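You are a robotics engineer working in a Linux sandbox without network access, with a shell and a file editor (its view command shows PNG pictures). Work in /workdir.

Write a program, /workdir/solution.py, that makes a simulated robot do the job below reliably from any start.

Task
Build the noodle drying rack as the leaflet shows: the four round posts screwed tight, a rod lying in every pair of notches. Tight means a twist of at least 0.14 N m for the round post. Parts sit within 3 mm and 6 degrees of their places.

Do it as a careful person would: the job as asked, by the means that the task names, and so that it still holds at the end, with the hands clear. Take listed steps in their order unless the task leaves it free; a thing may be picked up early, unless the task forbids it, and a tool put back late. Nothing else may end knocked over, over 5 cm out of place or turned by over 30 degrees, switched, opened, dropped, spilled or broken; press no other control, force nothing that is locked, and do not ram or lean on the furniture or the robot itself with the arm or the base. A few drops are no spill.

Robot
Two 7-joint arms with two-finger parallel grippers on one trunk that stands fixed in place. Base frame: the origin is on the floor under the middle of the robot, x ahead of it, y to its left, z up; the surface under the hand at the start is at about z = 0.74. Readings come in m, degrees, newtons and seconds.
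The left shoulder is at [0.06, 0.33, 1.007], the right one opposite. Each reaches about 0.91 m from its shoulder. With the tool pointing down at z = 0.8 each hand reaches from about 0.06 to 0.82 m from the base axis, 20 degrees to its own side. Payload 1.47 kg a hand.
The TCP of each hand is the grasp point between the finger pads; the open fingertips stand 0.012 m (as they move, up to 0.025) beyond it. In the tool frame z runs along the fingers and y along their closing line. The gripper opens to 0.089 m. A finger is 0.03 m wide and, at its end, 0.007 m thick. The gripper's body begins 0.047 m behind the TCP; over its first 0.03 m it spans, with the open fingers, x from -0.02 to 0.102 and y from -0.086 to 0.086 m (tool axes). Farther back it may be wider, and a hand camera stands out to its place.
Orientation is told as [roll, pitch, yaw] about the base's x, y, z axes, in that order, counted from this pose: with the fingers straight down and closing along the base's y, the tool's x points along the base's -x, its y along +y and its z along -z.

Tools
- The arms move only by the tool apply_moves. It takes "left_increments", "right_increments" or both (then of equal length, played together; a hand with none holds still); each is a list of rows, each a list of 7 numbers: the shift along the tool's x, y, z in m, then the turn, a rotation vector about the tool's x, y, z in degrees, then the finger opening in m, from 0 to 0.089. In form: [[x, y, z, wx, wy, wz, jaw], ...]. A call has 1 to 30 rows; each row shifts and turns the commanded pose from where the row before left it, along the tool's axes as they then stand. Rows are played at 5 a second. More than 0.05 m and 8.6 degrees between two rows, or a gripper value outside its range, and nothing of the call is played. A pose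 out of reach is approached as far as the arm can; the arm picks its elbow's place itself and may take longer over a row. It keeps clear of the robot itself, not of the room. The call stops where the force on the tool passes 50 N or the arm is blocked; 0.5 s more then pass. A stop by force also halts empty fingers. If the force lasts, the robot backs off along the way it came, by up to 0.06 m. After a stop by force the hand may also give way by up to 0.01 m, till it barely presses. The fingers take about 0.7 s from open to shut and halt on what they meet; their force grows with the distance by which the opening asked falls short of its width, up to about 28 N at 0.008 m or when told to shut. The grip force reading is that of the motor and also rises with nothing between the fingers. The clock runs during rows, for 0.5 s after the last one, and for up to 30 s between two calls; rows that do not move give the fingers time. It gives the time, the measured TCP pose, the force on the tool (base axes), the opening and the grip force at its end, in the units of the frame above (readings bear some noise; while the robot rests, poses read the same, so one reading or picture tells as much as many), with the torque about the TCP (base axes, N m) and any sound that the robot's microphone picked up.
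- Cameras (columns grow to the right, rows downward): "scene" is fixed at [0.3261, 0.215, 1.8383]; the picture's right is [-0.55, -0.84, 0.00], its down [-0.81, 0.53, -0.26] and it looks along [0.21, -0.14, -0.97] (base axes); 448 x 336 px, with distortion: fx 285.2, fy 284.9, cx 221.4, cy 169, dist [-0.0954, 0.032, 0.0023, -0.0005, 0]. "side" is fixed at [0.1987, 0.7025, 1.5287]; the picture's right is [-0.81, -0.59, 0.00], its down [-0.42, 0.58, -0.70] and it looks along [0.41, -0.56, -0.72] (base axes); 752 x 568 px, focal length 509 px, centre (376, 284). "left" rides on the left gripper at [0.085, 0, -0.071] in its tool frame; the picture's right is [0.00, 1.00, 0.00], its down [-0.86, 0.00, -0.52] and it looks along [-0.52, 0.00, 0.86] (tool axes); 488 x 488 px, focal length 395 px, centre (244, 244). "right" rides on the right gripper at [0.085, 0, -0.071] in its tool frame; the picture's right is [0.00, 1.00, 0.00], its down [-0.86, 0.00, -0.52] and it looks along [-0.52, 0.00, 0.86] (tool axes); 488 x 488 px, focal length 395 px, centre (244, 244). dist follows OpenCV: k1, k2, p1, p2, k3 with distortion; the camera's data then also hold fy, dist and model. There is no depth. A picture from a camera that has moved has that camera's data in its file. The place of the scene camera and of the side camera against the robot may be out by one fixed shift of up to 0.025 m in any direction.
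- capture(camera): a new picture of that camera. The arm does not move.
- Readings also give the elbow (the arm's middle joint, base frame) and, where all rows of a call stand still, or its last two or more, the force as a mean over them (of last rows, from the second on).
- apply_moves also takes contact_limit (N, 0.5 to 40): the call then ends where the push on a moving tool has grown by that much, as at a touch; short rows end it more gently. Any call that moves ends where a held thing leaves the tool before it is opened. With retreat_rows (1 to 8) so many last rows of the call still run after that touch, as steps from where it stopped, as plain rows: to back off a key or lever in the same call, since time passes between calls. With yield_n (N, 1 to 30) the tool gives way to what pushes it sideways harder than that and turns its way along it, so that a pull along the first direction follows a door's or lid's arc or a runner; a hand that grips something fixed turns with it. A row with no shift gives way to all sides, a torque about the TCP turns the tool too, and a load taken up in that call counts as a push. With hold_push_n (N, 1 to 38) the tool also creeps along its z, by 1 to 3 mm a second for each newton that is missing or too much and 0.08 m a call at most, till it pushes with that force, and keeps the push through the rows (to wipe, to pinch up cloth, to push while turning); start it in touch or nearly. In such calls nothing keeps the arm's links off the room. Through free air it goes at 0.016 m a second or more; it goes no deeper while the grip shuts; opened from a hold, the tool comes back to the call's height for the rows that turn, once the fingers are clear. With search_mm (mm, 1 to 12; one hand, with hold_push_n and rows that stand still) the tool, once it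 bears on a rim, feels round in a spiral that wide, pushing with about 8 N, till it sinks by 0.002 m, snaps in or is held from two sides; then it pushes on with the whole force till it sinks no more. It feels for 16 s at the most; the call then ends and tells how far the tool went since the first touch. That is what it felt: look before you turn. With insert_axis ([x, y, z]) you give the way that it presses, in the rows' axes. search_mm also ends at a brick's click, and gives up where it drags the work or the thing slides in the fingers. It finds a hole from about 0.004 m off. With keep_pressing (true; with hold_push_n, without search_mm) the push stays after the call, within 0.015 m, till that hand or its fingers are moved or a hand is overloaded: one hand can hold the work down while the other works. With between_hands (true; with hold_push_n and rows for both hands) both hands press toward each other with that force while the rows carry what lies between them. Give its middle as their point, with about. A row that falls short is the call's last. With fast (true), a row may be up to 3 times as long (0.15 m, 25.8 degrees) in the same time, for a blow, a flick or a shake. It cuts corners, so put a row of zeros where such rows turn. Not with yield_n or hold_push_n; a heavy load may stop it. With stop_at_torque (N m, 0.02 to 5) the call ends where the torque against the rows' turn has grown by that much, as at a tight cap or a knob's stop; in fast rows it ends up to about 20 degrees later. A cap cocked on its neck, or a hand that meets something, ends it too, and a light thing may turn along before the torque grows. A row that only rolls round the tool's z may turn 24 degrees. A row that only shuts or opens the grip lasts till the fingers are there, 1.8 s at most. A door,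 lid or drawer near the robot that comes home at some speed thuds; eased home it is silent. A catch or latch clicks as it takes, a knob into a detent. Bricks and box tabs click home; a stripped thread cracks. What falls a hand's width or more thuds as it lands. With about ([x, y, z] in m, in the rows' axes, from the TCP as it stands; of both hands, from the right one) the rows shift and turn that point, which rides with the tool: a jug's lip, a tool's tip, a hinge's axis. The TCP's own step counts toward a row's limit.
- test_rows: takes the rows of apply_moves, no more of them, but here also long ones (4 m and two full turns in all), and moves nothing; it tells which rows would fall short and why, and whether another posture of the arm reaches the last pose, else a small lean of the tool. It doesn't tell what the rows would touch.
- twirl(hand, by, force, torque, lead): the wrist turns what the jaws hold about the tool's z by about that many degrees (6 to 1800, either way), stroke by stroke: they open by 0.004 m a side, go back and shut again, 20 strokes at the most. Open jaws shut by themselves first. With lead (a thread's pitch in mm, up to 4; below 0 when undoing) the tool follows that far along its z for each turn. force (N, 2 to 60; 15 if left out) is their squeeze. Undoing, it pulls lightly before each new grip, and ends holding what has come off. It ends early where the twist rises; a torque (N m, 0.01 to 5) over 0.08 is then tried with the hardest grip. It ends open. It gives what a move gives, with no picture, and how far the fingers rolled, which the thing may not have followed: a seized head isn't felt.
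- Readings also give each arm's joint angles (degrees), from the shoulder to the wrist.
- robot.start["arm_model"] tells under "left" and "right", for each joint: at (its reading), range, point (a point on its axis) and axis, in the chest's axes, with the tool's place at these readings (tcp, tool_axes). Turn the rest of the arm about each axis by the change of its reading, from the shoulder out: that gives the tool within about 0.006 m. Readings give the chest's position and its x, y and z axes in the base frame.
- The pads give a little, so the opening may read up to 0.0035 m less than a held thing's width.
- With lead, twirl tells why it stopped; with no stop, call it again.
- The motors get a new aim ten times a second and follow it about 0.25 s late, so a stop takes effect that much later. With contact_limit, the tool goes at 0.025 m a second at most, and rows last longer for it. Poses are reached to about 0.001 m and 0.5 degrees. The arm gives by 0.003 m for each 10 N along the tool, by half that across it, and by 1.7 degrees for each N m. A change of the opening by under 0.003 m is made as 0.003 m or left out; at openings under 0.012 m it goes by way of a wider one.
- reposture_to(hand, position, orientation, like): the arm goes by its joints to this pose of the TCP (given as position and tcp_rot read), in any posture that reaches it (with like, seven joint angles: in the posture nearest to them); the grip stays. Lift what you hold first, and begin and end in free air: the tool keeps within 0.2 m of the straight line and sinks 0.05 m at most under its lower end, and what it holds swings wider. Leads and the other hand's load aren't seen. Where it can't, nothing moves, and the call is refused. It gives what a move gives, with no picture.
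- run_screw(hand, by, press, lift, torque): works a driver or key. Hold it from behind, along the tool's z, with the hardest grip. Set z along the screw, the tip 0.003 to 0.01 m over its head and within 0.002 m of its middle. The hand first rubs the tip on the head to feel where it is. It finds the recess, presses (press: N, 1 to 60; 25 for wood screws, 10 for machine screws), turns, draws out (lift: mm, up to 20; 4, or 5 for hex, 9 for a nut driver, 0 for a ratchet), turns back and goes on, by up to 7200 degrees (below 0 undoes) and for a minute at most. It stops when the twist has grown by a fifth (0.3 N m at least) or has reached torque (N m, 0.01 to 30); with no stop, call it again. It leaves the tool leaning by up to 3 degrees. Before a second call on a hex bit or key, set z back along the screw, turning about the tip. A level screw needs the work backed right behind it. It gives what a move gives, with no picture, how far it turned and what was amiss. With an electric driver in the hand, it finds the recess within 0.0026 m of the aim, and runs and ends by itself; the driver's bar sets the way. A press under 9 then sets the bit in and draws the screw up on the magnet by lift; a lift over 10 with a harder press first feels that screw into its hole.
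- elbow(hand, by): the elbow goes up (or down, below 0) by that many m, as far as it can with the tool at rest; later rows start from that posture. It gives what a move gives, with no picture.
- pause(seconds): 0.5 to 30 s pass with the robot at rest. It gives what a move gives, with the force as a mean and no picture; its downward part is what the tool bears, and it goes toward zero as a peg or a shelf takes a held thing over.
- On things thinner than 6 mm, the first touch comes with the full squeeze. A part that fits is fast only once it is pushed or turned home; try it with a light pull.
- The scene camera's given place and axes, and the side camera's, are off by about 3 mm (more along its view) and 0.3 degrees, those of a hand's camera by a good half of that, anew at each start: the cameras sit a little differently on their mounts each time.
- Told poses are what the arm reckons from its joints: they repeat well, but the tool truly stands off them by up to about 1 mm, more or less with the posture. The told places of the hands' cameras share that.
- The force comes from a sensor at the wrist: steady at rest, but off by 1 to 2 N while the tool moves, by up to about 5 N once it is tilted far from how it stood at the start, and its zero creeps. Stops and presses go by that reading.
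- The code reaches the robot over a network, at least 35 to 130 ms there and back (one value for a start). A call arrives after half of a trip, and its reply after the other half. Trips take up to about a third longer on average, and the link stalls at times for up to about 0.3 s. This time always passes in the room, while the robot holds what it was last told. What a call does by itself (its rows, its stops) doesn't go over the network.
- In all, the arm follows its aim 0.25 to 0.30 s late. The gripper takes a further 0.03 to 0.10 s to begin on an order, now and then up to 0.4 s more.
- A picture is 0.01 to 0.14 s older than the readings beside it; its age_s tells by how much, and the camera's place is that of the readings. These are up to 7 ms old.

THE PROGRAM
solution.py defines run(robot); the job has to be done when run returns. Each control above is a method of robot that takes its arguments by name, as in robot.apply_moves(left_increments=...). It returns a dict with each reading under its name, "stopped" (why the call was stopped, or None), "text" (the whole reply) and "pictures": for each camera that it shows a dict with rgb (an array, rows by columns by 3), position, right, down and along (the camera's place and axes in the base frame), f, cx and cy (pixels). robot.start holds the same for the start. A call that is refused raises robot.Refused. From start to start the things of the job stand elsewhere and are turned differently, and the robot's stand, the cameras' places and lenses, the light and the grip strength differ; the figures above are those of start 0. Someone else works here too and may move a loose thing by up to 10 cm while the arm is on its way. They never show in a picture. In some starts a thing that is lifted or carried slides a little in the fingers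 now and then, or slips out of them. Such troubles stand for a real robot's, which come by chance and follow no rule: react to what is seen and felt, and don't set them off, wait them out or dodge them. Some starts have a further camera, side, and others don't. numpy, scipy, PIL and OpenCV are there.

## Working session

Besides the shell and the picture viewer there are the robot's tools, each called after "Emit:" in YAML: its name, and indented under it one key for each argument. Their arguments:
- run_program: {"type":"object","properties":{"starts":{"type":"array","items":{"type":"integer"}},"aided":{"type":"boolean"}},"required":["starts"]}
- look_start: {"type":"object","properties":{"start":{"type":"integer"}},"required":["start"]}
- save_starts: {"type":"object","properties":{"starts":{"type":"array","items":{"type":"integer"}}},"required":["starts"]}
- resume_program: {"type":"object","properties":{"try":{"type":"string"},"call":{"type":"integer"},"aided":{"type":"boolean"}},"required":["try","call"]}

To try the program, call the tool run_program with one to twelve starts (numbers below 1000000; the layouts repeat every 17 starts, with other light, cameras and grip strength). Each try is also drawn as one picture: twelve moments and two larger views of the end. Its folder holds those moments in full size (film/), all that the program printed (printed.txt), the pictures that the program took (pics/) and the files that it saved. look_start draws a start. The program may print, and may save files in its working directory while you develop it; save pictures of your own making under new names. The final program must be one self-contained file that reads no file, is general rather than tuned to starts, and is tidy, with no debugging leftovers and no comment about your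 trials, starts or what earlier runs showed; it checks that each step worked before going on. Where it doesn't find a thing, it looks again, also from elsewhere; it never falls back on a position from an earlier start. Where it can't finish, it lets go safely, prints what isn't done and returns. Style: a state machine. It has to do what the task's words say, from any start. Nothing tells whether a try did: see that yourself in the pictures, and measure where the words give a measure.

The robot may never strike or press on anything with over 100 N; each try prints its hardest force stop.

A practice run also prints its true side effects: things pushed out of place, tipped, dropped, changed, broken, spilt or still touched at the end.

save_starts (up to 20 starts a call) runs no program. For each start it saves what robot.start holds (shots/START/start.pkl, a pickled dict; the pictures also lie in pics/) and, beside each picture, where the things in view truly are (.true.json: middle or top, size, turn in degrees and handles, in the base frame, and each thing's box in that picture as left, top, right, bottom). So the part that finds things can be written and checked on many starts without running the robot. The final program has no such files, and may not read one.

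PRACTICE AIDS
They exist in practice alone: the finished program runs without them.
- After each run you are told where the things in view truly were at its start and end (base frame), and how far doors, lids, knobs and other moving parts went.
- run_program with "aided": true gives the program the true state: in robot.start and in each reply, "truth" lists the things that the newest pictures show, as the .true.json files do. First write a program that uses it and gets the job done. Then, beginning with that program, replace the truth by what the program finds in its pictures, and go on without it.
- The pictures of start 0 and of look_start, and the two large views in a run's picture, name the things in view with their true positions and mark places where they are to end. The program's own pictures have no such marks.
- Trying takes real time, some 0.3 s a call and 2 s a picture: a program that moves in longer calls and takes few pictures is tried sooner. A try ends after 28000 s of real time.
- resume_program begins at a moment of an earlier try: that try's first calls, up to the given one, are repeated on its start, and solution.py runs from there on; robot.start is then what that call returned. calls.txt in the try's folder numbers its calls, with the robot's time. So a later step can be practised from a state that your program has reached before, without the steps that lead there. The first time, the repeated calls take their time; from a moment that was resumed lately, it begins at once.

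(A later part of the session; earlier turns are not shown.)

View /workdir/runs/016_start0/film.png

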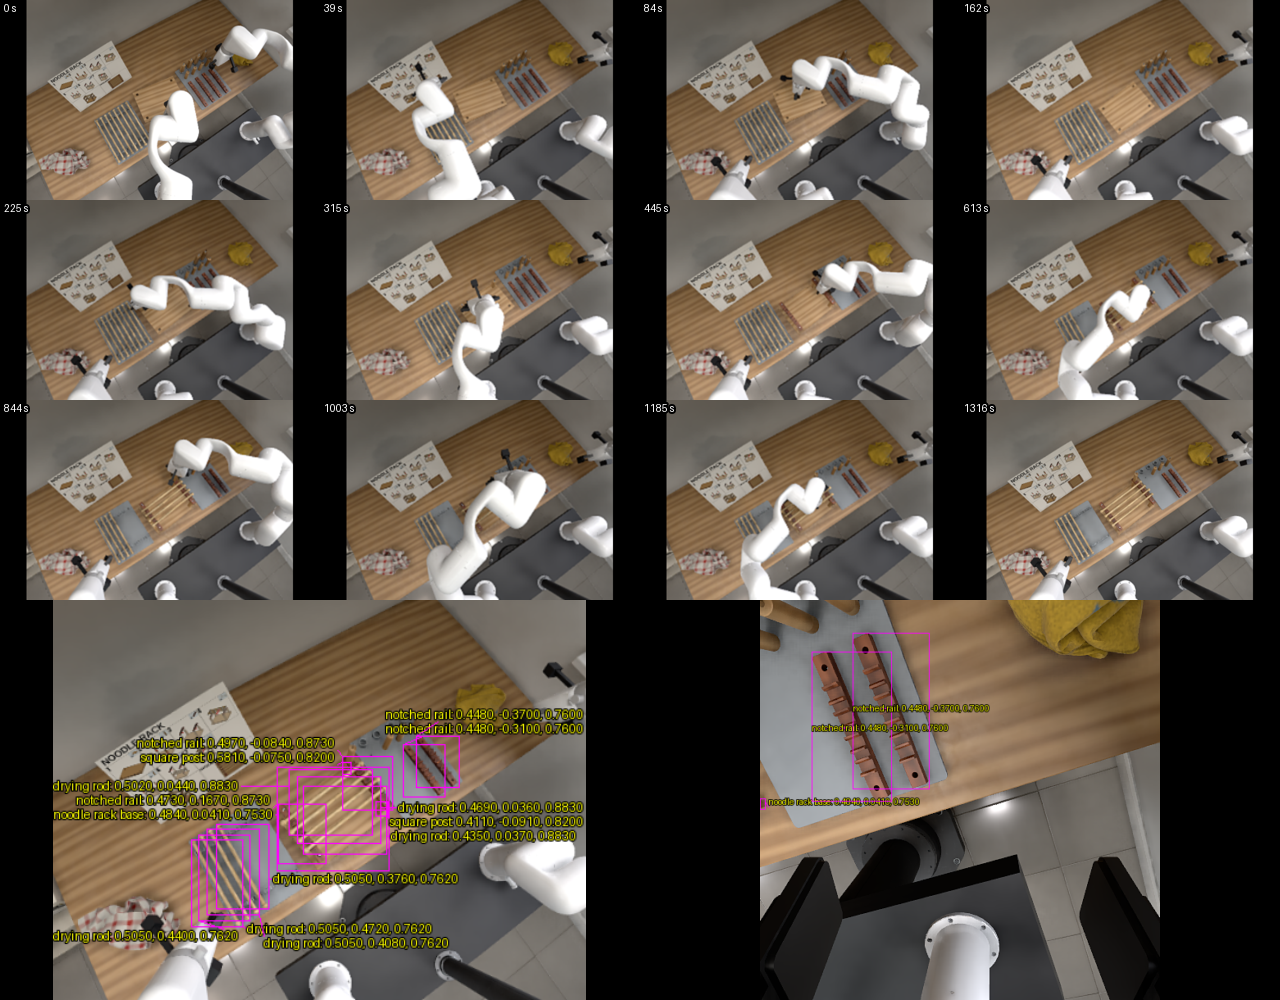

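```bash
cd /workdir; wc -l src/*; cut -c1-230 runs/016_start0/log.txt | awk 'NR>45 && NR<150'
```

```text
   98 src/a_head.py
  205 src/b_parts.py
  130 src/c2_search.py
  184 src/c_vision.py
  152 src/d_arm.py
  257 src/e_scene.py
  239 src/f_plan.py
  442 src/g_states.py
 1707 total
  37    67.8       fit base 1 views 9 score 0.85 1909 at [0.5556 0.0473 0.766 ] d [1.6 0.4 0. ] [ 0.   0.  -0.2]
  38    71.7     l 14 p [0.3609, 0.4707, 1.1093] [5.6, 14.1, -159.3] F [0.3, -0.5, -0.3] T [0.06, 0.02, 0.02] w 0.0889   
  39    75.5     r 16 p [0.5591, 0.0462, 1.0499] [0.2, -0.2, -142.8] F [0.0, -0.9, 0.5] T [0.13, -0.02, -0.02] w 0.0889   
  40    79.5     r 17 p [0.5562, 0.0492, 0.9595] [0.1, -0.3, 96.8] F [-0.1, -0.2, 0.0] T [0.03, -0.02, 0.0] w 0.0889   
  41    79.5     capture right
  42    83.7     r 17 p [0.5575, 0.0473, 0.9601] [0.2, -0.1, -142.4] F [-0.2, -0.4, 0.1] T [0.07, -0.04, 0.0] w 0.0889   
  43    83.7     capture right
  44    87.7     r 16 p [0.5568, 0.0479, 0.9597] [0.2, 0.0, -22.8] F [0.0, -0.4, -0.1] T [0.06, -0.02, 0.0] w 0.0889   
  45    87.7     capture right
  46    90.4     r 9 p [0.5567, 0.048, 1.0598] [0.2, 0.0, -23.0] F [-0.1, -0.3, -0.1] T [0.04, -0.02, 0.0] w 0.0889   
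  46    90.4       fit base 1 views 9 score 0.80 1611 at [0.5572 0.0477 0.766 ] d [0.2 0.2 0. ] [0. 0. 0.]
  46    90.4       found rail [ 0.4477 -0.2497  0.7596] axis [1.     0.0019 0.0007] x [-0.0007  0.0126  0.9999] 0.75
  46    90.4       found rail [ 0.4477 -0.1897  0.76  ] axis [-1.     -0.0015  0.0011] x [ 0.0011 -0.0034  1.    ] 0.73
  46    90.4       found rail [ 0.4479 -0.3095  0.7594] axis [1.     0.0012 0.0042] x [-0.0042 -0.0061  1.    ] 0.72
  46    90.4       found rail [ 0.448  -0.3696  0.7598] axis [1.    0.002 0.001] x [-0.001   0.0068  1.    ] 0.70
  46    90.4       searched rail [0.747] 5s
  46    90.4       found rod [0.5035 0.3442 0.7633] axis [1.     0.0011 0.003 ] x [-0.003 -0.     1.   ] 0.80
  46    90.4       found rod [0.5035 0.4081 0.7635] axis [1.     0.0001 0.0039] x [-0.0039 -0.      1.    ] 0.78
  46    90.4       found rod [0.5035 0.3762 0.7633] axis [1.     0.0004 0.0032] x [-0.0032 -0.      1.    ] 0.77
  46    90.4       found rod [0.5035 0.4401 0.7636] axis [1.     0.0008 0.0012] x [-0.0012 -0.      1.    ] 0.76
  46    90.4       found rod [0.5036 0.2802 0.7632] axis [ 1.      0.0013 -0.0012] x [0.0012 0.     1.    ] 0.75
  46    90.4       found rod [0.5036 0.3122 0.7629] axis [1.     0.0017 0.0042] x [-0.0042 -0.      1.    ] 0.75
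  46    90.4       found rod [0.5032 0.472  0.7627] axis [1.     0.001  0.0079] x [-0.0079 -0.      1.    ] 0.73
  46    90.4       found rod [0.5035 0.2483 0.7625] axis [1.     0.0012 0.0034] x [-0.0034 -0.      1.    ] 0.72
  46    90.4       searched rod [0.747] 10s
  46    90.4       found round post [ 0.5896 -0.2493  0.8116] axis [-0.0049  0.0015  1.    ] x [1.     0.     0.0049] 0.78
  46    90.4       found round post [ 0.5895 -0.3093  0.8117] axis [-0.0022  0.001   1.    ] x [1.     0.     0.0022] 0.76
  46    90.4       found round post [ 0.5895 -0.1893  0.812 ] axis [-0.0021  0.0014  1.    ] x [1.     0.     0.0021] 0.76
  46    90.4       found round post [ 0.5897 -0.3693  0.8125] axis [-0.0032  0.0012  1.    ] x [1.     0.     0.0032] 0.76
  46    90.4       searched round post [0.747] 6s
  46    90.4       found square post [ 0.6423 -0.3091  0.822 ] axis [-0.0073 -0.0032  1.    ] x [0.9995 0.0303 0.0074] 0.66
  46    90.4       found square post [ 0.6423 -0.2494  0.8222] axis [-0.005   0.0037  1.    ] x [0.9995 0.0308 0.0049] 0.65
  46    90.4       found square post [ 0.6423 -0.1894  0.8217] axis [-0.005   0.0034  1.    ] x [0.9999 0.0119 0.005 ] 0.65
  46    90.4       found square post [ 0.6425 -0.3692  0.8219] axis [-0.0069  0.0036  1.    ] x [ 0.0014  1.     -0.0036] 0.61
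  46    90.4       searched square post [0.747] 8s
  46    90.4 SHIFT_BASE right 
  47    90.4     test_rows left hand would fall short: row 2, 3, 4, 5, 6, 7, 8 (row 2: the arm would meet the other arm; short by 0.156 m and 8.0 degrees; no clear posture reaches the last pose from here; it does with the tool 
  48    90.4     test_rows left hand would fall short: row 2, 3, 4, 5, 6, 7, 8 (row 2: the arm would meet the other arm; short by 0.13 m and 7.0 degrees; no clear posture reaches the last pose from here; it does with the tool t
  50   126.5     r 26 p [0.3614, -0.4721, 1.1113] [-5.3, 14.2, 159.1] F [-0.1, -0.9, 0.0] T [0.13, 0.0, 0.03] w 0.0889   
  51   131.3     l 17 p [0.7051, 0.0952, 0.8343] [-0.2, -0.2, 171.5] F [0.1, -0.2, -0.4] T [0.03, 0.01, 0.0] w 0.07   
  52   131.3     capture left
  52   131.3       fit base 1 views 1 score 0.63 103 at [0.5574 0.0479 0.753 ] d [-0.6 -0.2  0. ] [0. 0. 0.]
  53   133.2     l 2 p [0.7053, 0.0949, 0.7992] [-0.1, 0.1, 171.5] F [0.1, -0.1, -0.5] T [0.02, 0.01, 0.0] w 0.07   
  54   135.7     l 9 p [0.7047, 0.0943, 0.7653] [-0.1, 0.1, 171.5] F [0.2, -0.4, -0.3] T [0.07, 0.02, 0.0] w 0.07 {'contact_limit': 4.0}  
  55   140.9     l 23 p [0.6047, 0.107, 0.7694] [0.3, 0.7, -174.8] F [8.0, 1.4, 1.9] T [0.14, 0.1, -0.11] w 0.07 {'contact_limit': 30}  
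  56   142.1     l 3 p [0.613, 0.1059, 0.7649] [0.4, 0.0, -174.8] F [0.2, -0.4, -0.3] T [0.06, 0.03, -0.01] w 0.07   
  57   142.9     l 1 p [0.618, 0.1081, 0.7692] [0.3, 0.7, -174.9] F [0.3, -0.2, -0.5] T [0.04, 0.04, 0.0] w 0.07   
  58   144.7     l 6 p [0.6187, 0.108, 0.8394] [0.2, 0.7, -174.8] F [0.2, -0.1, -0.7] T [0.02, 0.03, 0.0] w 0.07   
  59   147.5     l 11 p [0.3543, -0.0186, 1.0489] [0.1, 27.9, 156.1] F [0.4, -0.1, -0.6] T [0.0, 0.01, -0.01] w 0.0889   
  60   147.5     capture left
  61   149.9     l 4 p [0.3528, 0.1033, 1.0468] [-0.1, 27.9, 162.1] F [0.3, -0.2, -0.6] T [0.01, 0.0, 0.01] w 0.0889   
  62   149.9     capture left
  63   152.2     l 4 p [0.4783, 0.1023, 1.0479] [0.2, 28.1, 166.4] F [0.3, 0.1, -0.3] T [-0.02, 0.01, -0.01] w 0.0889   
  64   152.2     capture left
  65   154.6     l 4 p [0.4815, -0.0219, 1.0477] [-0.2, 28.0, 161.0] F [0.2, -0.1, -0.8] T [-0.01, -0.03, 0.0] w 0.0889   
  66   154.6     capture left
  66   154.6       fit base 1 views 4 score 0.88 1111 at [0.482 0.042 0.766] d [ 1.3 -0.3  0. ] [ 0.   0.  -0.6]
  66   154.6       fit base 1 views 4 score 0.46 1035 at [0.48  0.074 0.766] d [ 0.3 -0.1  0. ] [ 0.   0.  -0.6]
  66   154.6       fit base 1 views 4 score 0.44 1109 at [0.486 0.01  0.766] d [ 0.4 -0.5  0. ] [ 0.   0.  -0.6]
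  66   154.6       fit base 1 views 4 score 0.44 1120 at [0.484 0.026 0.766] d [0.8 1.  0. ] [ 0.   0.  -0.6]
  66   154.6       fit base 1 views 4 score 0.45 1083 at [0.482 0.058 0.766] d [-0.  -1.6  0. ] [ 0.   0.  -0.5]
  66   154.6       fit base 1 views 4 score 0.23 1015 at [0.49  0.09  0.766] d [-0.5  0.8  0. ] [0.  0.  0.2]
  66   154.6       fit base 1 views 4 score 0.88 1111 at [0.4833 0.0417 0.753 ] d [ 0.  -0.  -0.1] [ 0.  0. -0.]
  66   154.6 SHIFT_BASE left 
  66   154.6 CHOOSE left 
  67   154.6 APPROACH left step 2, square post at [-0.125, -0.085, 0.0] on the base
  67   154.6     plan right [ 0.6423 -0.1894  0.8217] cost 2.9 lean [ 0.0023 -0.1961] [-0.2837 -0.0269] grip [0.0004 0.     0.093 ] detour False
  68   161.8     l 15 p [0.3634, 0.4702, 1.1095] [5.1, 13.9, -159.8] F [0.2, -0.4, -0.7] T [0.05, 0.01, 0.02] w 0.0889   
  69   165.8     r 13 p [0.6407, -0.1878, 0.9266] [0.2, 0.2, -179.4] F [-0.2, 0.0, 0.2] T [0.0, -0.03, 0.01] w 0.0367   
  70   165.8     capture right
  70   165.8       fit square post 1 views 1 score 0.71 105 at [ 0.6423 -0.1894  0.8217] d [-0.5  0.  -0.6] [-0.   0.1 -0.5]
  70   165.8 GRASP right step 2, square post at [-0.125, -0.085, 0.0] on the base
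  71   167.8     r 2 p [0.6411, -0.189, 0.9148] [0.3, -0.5, -179.3] F [0.0, -0.3, 0.1] T [0.05, -0.01, 0.01] w 0.0367   
  72   171.6     r 16 p [0.6423, -0.1893, 0.8559] [0.2, 0.2, 179.7] F [0.0, -0.4, 0.2] T [0.06, 0.0, 0.01] w 0.0367 {'contact_limit': 4.0}  
  73   171.6     capture right
  73   171.6       fit square post 1 views 1 score 0.73 99 at [ 0.6418 -0.1894  0.8211] d [-0.8  0.2 -0.8] [ 0.  -0.1 -0.1]
  74   172.8     r 1 p [0.6423, -0.1892, 0.8562] [0.2, 0.2, 179.7] F [0.0, -0.2, 0.3] T [0.04, 0.0, 0.01] w 0.022   
  75   174.1     r 3 p [0.6417, -0.1891, 0.8902] [0.2, 0.2, 179.7] F [-0.1, -0.6, -0.1] T [0.09, -0.01, 0.0] w 0.022   
  75   174.1 CARRY right step 2, square post at [-0.125, -0.085, 0.0] on the base
  76   175.7     r 5 p [0.5853, -0.1149, 0.9098] [-0.2, -0.3, -175.0] F [0.0, -0.6, -0.3] T [0.08, -0.01, 0.0] w 0.022   
  77   175.7     capture right
  77   175.7       fit base 1 views 1 score 0.67 108 at [ 0.5798 -0.0747  0.7659] d [-0.2  0.1 -0.1] [0.  0.  0.4]
  77   175.7       fit square post 1 views 1 score 0.78 67 at [ 0.5852 -0.1149  0.8958] d [-0.6  0.1 -0.3] [0.1 0.  0. ]
  77   175.7       fit square post 1 views 1 score 0.80 67 at [ 0.5852 -0.1149  0.8958] d [-1.3  0.  -0.8] [ 0.1 -0.3  0. ]
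  77   175.7 SEAT right step 2, square post at [-0.125, -0.085, 0.0] on the base
  78   178.3     r 9 p [0.5823, -0.0746, 0.8798] [0.2, -0.5, -174.4] F [-0.3, -0.5, 0.1] T [0.1, -0.05, 0.0] w 0.022   
  79   179.1     r 1 p [0.5825, -0.0745, 0.8803] [0.2, -0.4, -174.4] F [-0.3, -0.5, -0.1] T [0.09, -0.04, 0.0] w 0.022   
  80   181.0     r 13 p [0.5834, -0.0746, 0.8735] [0.2, -0.4, -174.4] F [-0.2, -0.4, 0.5] T [0.06, -0.01, 0.01] w 0.022 {'contact_limit': 4.0} stopped in row 7 (right hand): the force on the tool changed by as much as was asked; t
  81   188.7     r 5 p [0.5796, -0.0714, 0.8597] [1.6, 0.2, -174.4] F [-0.6, -0.5, 1.3] T [0.07, 0.07, 0.0] w 0.022 {'hold_push_n': 8, 'search_mm': 3, 'insert_axis': [0.006981260297961553, -0.0034905663505110313, 0.999969538511651
  82   190.1     r 3 p [0.5796, -0.0715, 0.8597] [1.6, 0.2, -174.4] F [-0.1, -0.4, 0.2] T [0.06, -0.01, 0.0] w 0.0367   
  83   191.5     r 4 p [0.5798, -0.0712, 0.8907] [1.5, 0.3, -174.4] F [0.2, -0.1, 0.1] T [0.03, 0.03, 0.01] w 0.0367   
  84   193.0     r 4 p [0.5793, -0.0711, 0.9346] [1.5, 0.2, -174.4] F [-0.1, -0.2, 0.0] T [0.03, -0.02, 0.01] w 0.0367   
  84   193.0 CHECK right step 2, square post at [-0.125, -0.085, 0.0] on the base
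  85   193.0     capture right
  85   193.0       fit square post 1 views 1 score 0.78 93 at [ 0.5796 -0.0747  0.8243] d [-0.7  0.6 -0.6] [-0.2  0.2 -0.5]
  85   193.0 CHOOSE right step 2, square post at [-0.125, -0.085, 0.0] on the base
  86   193.0 APPROACH right step 2, square post at [0.125, -0.085, 0.0] on the base
  86   193.0     plan right [ 0.6423 -0.2494  0.8222] cost 4.9 lean [8.0029 0.0296] [7.6822 0.7802] grip [-0.0106  0.      0.0923] detour False
  87   195.1     r 6 p [0.6404, -0.2488, 0.9265] [0.0, 7.8, -178.0] F [-0.7, -0.1, 0.0] T [0.02, -0.1, 0.01] w 0.0367   
  88   195.1     capture right
  88   195.1       fit square post 1 views 1 score 0.69 103 at [ 0.6423 -0.2494  0.8222] d [-0.  -0.7 -0.6] [-0.2 -0.  -1.7]
  88   195.1 GRASP right step 2, square post at [0.125, -0.085, 0.0] on the base
  89   196.3     r 2 p [0.641, -0.2504, 0.9158] [0.3, 8.2, -180.0] F [0.1, 0.0, 0.3] T [0.02, 0.02, 0.02] w 0.0367   
  90   200.1     r 16 p [0.6401, -0.2497, 0.856] [0.8, 7.9, -179.9] F [0.0, -0.7, 0.3] T [0.1, 0.0, 0.01] w 0.0367 {'contact_limit': 4.0}  
```

```bash
cd /workdir && wc -l src/*.py && cat build.sh && cat src/a_head.py src/b_parts.py
```

```text
   98 src/a_head.py
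  205 src/b_parts.py
  130 src/c2_search.py
  184 src/c_vision.py
  152 src/d_arm.py
  257 src/e_scene.py
  239 src/f_plan.py
  442 src/g_states.py
 1707 total
#!/bin/bash
cd /workdir
cat src/a_head.py src/b_parts.py src/c_vision.py src/c2_search.py src/d_arm.py src/e_scene.py src/f_plan.py src/g_states.py > final.py
if [ "$1" = final ]; then cp final.py solution.py; else cat final.py dev/hook.py "$@" > solution.py; fi
python3 -m py_compile solution.py && (python3 -m pyflakes final.py 2>/dev/null; wc -l final.py)
"""Builds the noodle drying rack with two arms and their hand cameras.

The job is a state machine (see Builder).  Parts are found and measured by fitting
edge models to the pictures; each one is picked, carried, set in place by feel and
then checked by eye.  Lengths are in metres, angles in degrees, poses are 4 x 4 matrices.
"""
import enum
import functools
import itertools
from collections import namedtuple

import cv2
import numpy as np
from scipy.spatial.transform import Rotation


# ---------------------------------------------------------------- geometry

X, Y, Z = np.eye(3)
FINGERS_DOWN = np.diag([-1.0, 1.0, -1.0])


def turn(axis, degrees=1.0):
    """Rotation matrix about `axis`, by its length times `degrees`."""
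    return cv2.Rodrigues(np.radians(np.asarray(axis, float) * degrees))[0]


def pose(position=(0, 0, 0), rotation=None):
    result = np.eye(4)
    result[:3, 3] = position
    if rotation is not None:
        result[:3, :3] = rotation
    return result


def inverse(a):
    return pose(-a[:3, :3].T @ a[:3, 3], a[:3, :3].T)


def shifted(a, by):
    result = a.copy()
    result[..., :3, 3] += by
    return result


def turned(a, centre, axis, degrees):
    """Pose `a` turned about a line through `centre`."""
    return pose(centre, turn(axis, degrees)) @ shifted(a, -np.asarray(centre))


def carried(a, points):
    """Points given in frame `a`, expressed in that frame's parent."""
    return np.asarray(points, float) @ a[:3, :3].T + a[:3, 3]


def rotation_vector(rotation):
    return Rotation.from_matrix(rotation).as_rotvec(degrees=True)


def length(v):
    return np.linalg.norm(v, axis=-1)


def unit(v):
    return v / np.maximum(length(v), 1e-12)[..., None]


def wrapped(angle, period=360.0):
    return (angle + period / 2) % period - period / 2


def heading(v):
    return np.degrees(np.arctan2(v[..., 1], v[..., 0]))


def toward(angle):
    return np.array([np.cos(np.radians(angle)), np.sin(np.radians(angle)), 0.0])


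def angle_between(a, b):
    return np.degrees(np.arccos(np.clip(unit(a) @ unit(b), -1.0, 1.0)))


def hand_rotation(yaw, lean=(0.0, 0.0)):
    """Tool axes for fingers turned by `yaw` and leaning by the horizontal vector `lean`."""
    return turn([lean[1], -lean[0], 0.0]) @ turn(Z, yaw) @ FINGERS_DOWN


def yaw_of(tool):
    """The yaw that `hand_rotation` takes, for one tool pose or a stack of them."""
    across, fingers = tool[..., :3, 0], tool[..., :3, 2]
    return heading(-across - (fingers - Z) * across[..., 2:] / (1.0001 - fingers[..., 2:]))


def lean_of(tool):
    """The lean that `hand_rotation` takes, for one tool pose or a stack of them."""
    return unit(tool[..., :2, 2]) * angle_between(tool[..., :3, 2], -Z)[..., None]


# ---------------------------------------------------------------- the parts

TABLE, TRAY, BASE_TOP = 0.740, 0.748, 0.766
BASE_HALF = np.array([0.150, 0.110])
HOLES = [(x, y) for x in (-0.125, 0.125) for y in (-0.085, 0.085)]
NOTCHES = (-0.051, -0.017, 0.017, 0.051)
POST, RAIL_BODY, ROD_RADIUS = 0.095, 0.016, 0.006
TENON, STUD, PIN = 0.014, 0.028, 0.024


class Shape:
    """A body made of convex solids, with points along its edges and a chain of balls for clearance."""

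    def __init__(self, name):
        self.name = name
        self.solids, self.flanks = [], []
        self.edges, self.balls = np.zeros((0, 4, 3)), np.zeros((0, 4))

    def edge(self, a, b, face, other_face, spacing=0.004):
        count = max(1, round(length(b - a) / spacing))
        samples = [[a + (b - a) * (k + 0.5) / count, unit(b - a), face, other_face] for k in range(count)]
        self.edges = np.concatenate([self.edges, samples])

    def prism(self, profile, half_width, middle=0.0, glued=False):
        """A convex (x, z) polygon drawn out along y; if glued, its first side lies on another solid."""
        corners = np.array([[x, middle, z] for x, z in profile])
        normals = unit(np.cross(np.roll(corners, -1, 0) - corners, Y))
        normals *= np.sign(np.sum(normals * (corners - corners.mean(0)), 1))[:, None]
        for k, (a, b) in enumerate(zip(corners, np.roll(corners, -1, 0))):
            self.edge(a - half_width * Y, a + half_width * Y, normals[k], normals[k - 1])
            for side in (-1, 1) if k or not glued else ():
                self.edge(a + side * half_width * Y, b + side * half_width * Y, normals[k], side * Y)
        offsets = np.append(np.sum(normals * corners, 1), [half_width + middle, half_width - middle])
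        self.solids.append((np.vstack([normals, Y, -Y]), offsets))
        return self

    def box(self, x, y, z):
        profile = [(x[0], z[0]), (x[1], z[0]), (x[1], z[1]), (x[0], z[1])]
        return self.prism(profile, abs(y[1] - y[0]) / 2, (y[0] + y[1]) / 2)

    def ring(self, centre, axis, radius, sides, slopes=(90.0, 90.0)):
        """A round edge between two faces whose normals rise toward `axis` by these angles."""
        across = turn(axis, 180.0 / sides) @ np.roll(axis, 1)
        for k in range(sides):
            out = turn(axis, 360.0 * (k + 0.5) / sides) @ across
            along = np.cross(axis, out) * radius * np.tan(np.pi / sides)
            middle = np.asarray(centre) + radius * out
            faces = [toward(slope)[0] * out + toward(slope)[1] * axis for slope in slopes]
            self.edge(middle - along, middle + along, *faces, spacing=0.003)
        return self

    def lathe(self, *profile):
        """A convex solid turned about z, from (radius, height) points in rising order."""
        profile = np.array(profile)
        slopes = [-90.0, *(heading(np.diff(profile, axis=0)) - 90.0), 90.0]
        normals, offsets = [-Z, Z], [-profile[0, 1], profile[-1, 1]]
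        for (radius, height), below, above in zip(profile, slopes, slopes[1:]):
            self.ring(height * Z, Z, radius, 16 if radius > 0.005 else 6, (below, above))
        for low, high, slope in zip(profile, profile[1:], slopes[1:]):
            out, up, _ = toward(slope)
            normals += [out * toward(angle) + up * Z for angle in range(0, 360, 30)]
            offsets += [0.965 * low[0] * out + low[1] * up] * 12
            count = max(1, round(length(high - low) / 0.004))
            self.flanks += [(*(low + (high - low) * (k + 0.5) / count), out, up) for k in range(count)]
        self.solids.append((np.array(normals), np.array(offsets)))
        return self

    def chain(self, radius, low, high, x=0.0, y=0.0):
        heights = np.linspace(low, high, 1 + int(np.ceil((high - low) / 0.008)))
        self.balls = np.vstack([self.balls, [[x, y, z, radius] for z in heights]])
        return self

    def outline(self, eye):
        """Points and directions of the edges that face an eye at `eye`."""
        sight = unit(eye - self.edges[:, 0])
        facing = np.einsum("nk,nfk->nf", sight, self.edges[:, 2:]).max(1) > 0.03
        points, directions = [self.edges[facing, 0]], [self.edges[facing, 1]]
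        radius, height, out, up = np.reshape(self.flanks, (-1, 4, 1)).transpose(1, 0, 2)
        cosine = (radius * out + (height - eye[2]) * up) / (out * length(eye[:2]) + 1e-9)
        grazed = np.abs(cosine[:, 0]) < 1.0
        for side in (-1, 1):
            ahead = toward(heading(eye))
            rim = cosine * ahead + side * np.sqrt(np.maximum(1 - cosine ** 2, 0.0)) * np.cross(Z, ahead)
            points.append((radius * rim + height * Z)[grazed])
            directions.append((out * Z - up * rim)[grazed])
        return np.concatenate(points), np.concatenate(directions)

    def hides(self, eye, points, margin):
        """Which points lie behind the body, grown by `margin`, as seen from `eye`."""
        hidden = np.zeros(len(points), bool)
        for normals, offsets in self.solids:
            rate = (points - eye) @ normals.T
            crossing = (offsets + margin - normals @ eye) / np.where(rate == 0, 1e-12, rate)
            enters = np.where(rate < 0, crossing, 0.0).max(1)
            leaves = np.where(rate >= 0, crossing, 1.0).min(1)
            hidden |= enters < np.minimum(leaves, 1.0)
        return hidden


def base_shape():
    """Origin in the middle of the top face, x along the long side."""
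    shape = Shape("base").box((-BASE_HALF[0], BASE_HALF[0]), (-BASE_HALF[1], BASE_HALF[1]), (TABLE - BASE_TOP, 0.0))
    for x, y in HOLES:
        shape.ring((x, y, 0.0), Z, 0.00735, 4)
    for x, y in itertools.product((-0.1, 0.0, 0.1), (-0.06, 0.0, 0.06)):
        shape.chain(0.013, -0.013, -0.013, x, y)
    return shape


def square_post_shape():
    """Origin in the middle of the shoulder, z toward the stud."""
    shape = Shape("square post").box((-0.011, 0.011), (-0.011, 0.011), (0.0, POST))
    shape.box((-0.007, 0.007), (-0.007, 0.007), (-TENON, 0.0)).lathe((0.003, POST), (0.003, POST + STUD - 0.001))
    return shape.chain(0.007, -0.007, 0.0).chain(0.012, 0.011, POST - 0.011).chain(0.003, POST, POST + STUD - 0.003)


def round_post_shape():
    """Origin in the middle of the threaded end, z toward the pin."""
    shape = Shape("round post").lathe((0.011, 0.001), (0.011, POST - 0.001))
    shape.lathe((0.003, POST), (0.003, POST + PIN - 0.001))
    return shape.chain(0.011, 0.010, POST - 0.010).chain(0.003, POST, POST + PIN - 0.003)


def rail_shape():
    """Origin in the middle of the underside, x toward the teeth, z along the rail."""
    shape = Shape("rail").box((0.0, RAIL_BODY), (-0.011, 0.011), (-0.102, 0.102))
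    tooth = [(0.016, 0.007), (0.016, 0.012), (0.025, 0.012), (0.025, 0.009), (0.023, 0.007)]
    for notch, side in itertools.product(NOTCHES, (-1, 1)):
        shape.prism([(x, notch + side * z) for x, z in tooth], 0.011, glued=True)
    for z in (-0.085, 0.085):
        shape.ring((RAIL_BODY, 0, z), X, 0.0041, 10).ring((0, 0, z), -X, 0.0041, 10)
    for y in (-0.003, 0.003):
        shape.chain(0.008, -0.094, 0.094, 0.008, y).chain(0.008, -0.056, 0.056, 0.017, y)
    return shape


def rod_shape():
    """Origin in the middle, z along the rod."""
    head = [(ROD_RADIUS, 0.1418), (0.0085, 0.144), (0.0085, 0.1515), (0.005, 0.155)]
    shape = Shape("rod").lathe((ROD_RADIUS, -0.1418), (ROD_RADIUS, 0.1418)).chain(ROD_RADIUS, -0.140, 0.140)
    shape.lathe(*head).lathe(*[(radius, -height) for radius, height in reversed(head)])
    return shape.chain(0.0085, -0.148, -0.148).chain(0.0085, 0.148, 0.148)


BASE, SQUARE_POST, ROUND_POST, RAIL, ROD = (
    base_shape(), square_post_shape(), round_post_shape(), rail_shape(), rod_shape())


class Part:
    """A thing of some shape and where it is believed to be."""

    def __init__(self, shape, where):
        self.shape, self.pose = shape, where

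    @property
    def middle(self):
        return carried(self.pose, self.shape.balls[:, :3].mean(0))

    def balls(self):
        return np.column_stack([carried(self.pose, self.shape.balls[:, :3]), self.shape.balls[:, 3]])


def finger_tip(opening):
    """How far the fingertips stand beyond the tool point."""
    return np.interp(opening, (0.03, 0.05, 0.07, 0.089), (0.025, 0.023, 0.019, 0.012))


@functools.lru_cache(maxsize=64)
def hand_boxes(opening):
    """The hand as boxes (x, y and z ranges) in the tool frame: fingers first, then links, palm, camera, wrist."""
    inner, tip = opening / 2, finger_tip(opening)
    knuckle = np.interp(opening, (0.0, 0.089), (0.054, 0.086))
    finger = [((-0.015, 0.015), (inner, inner + 0.007), (tip - 0.010, tip)),
              ((-0.015, 0.015), (inner, inner + 0.012), (tip - 0.040, tip - 0.010)),
              ((-0.015, 0.015), (inner + 0.002, inner + 0.020), (-0.047, tip - 0.040)),
              ((-0.010, 0.010), (inner + 0.012, (inner + 0.020 + knuckle) / 2), (-0.060, tip - 0.050)),
              ((-0.008, 0.008), (inner + 0.012, knuckle), (-0.080, tip - 0.060))]
    boxes = [(x, sorted(side * np.array(y)), z) for x, y, z in finger for side in (-1, 1)]
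    return np.array(boxes + [((-0.028, 0.028), (-0.053, 0.053), (-0.080, -0.046)),
                             ((-0.056, 0.040), (-0.053, 0.053), (-0.180, -0.077)),
                             ((0.040, 0.104), (-0.018, 0.018), (-0.120, -0.056)),
                             ((-0.065, 0.065), (-0.065, 0.065), (-0.300, -0.180))])


@functools.lru_cache(maxsize=64)
def hand_corners(opening):
    return np.array([corner for box in hand_boxes(opening) for corner in itertools.product(*box)])


def hand_gap(boxes, tool, balls):
    """The smallest gap between some of the hand's boxes and any of the balls."""
    balls = balls[length(balls[:, :3] - carried(tool, (0, 0, -0.1))) < 0.25]
    local = carried(inverse(tool), balls[:, :3])[:, None]
    gaps = length(np.maximum(np.maximum(boxes[..., 0] - local, local - boxes[..., 1]), 0.0)) - balls[:, 3:]
    return gaps.min(initial=1.0)


def fingers(tool, opening):
    """The fingers as a part, for what they hide from the camera."""
    shape = Shape("fingers")
    for box in hand_boxes(opening)[:10]:
        shape.solids.append((np.vstack([np.eye(3), -np.eye(3)]), np.concatenate([box[:, 1], -box[:, 0]])))
    return Part(shape, tool)
```

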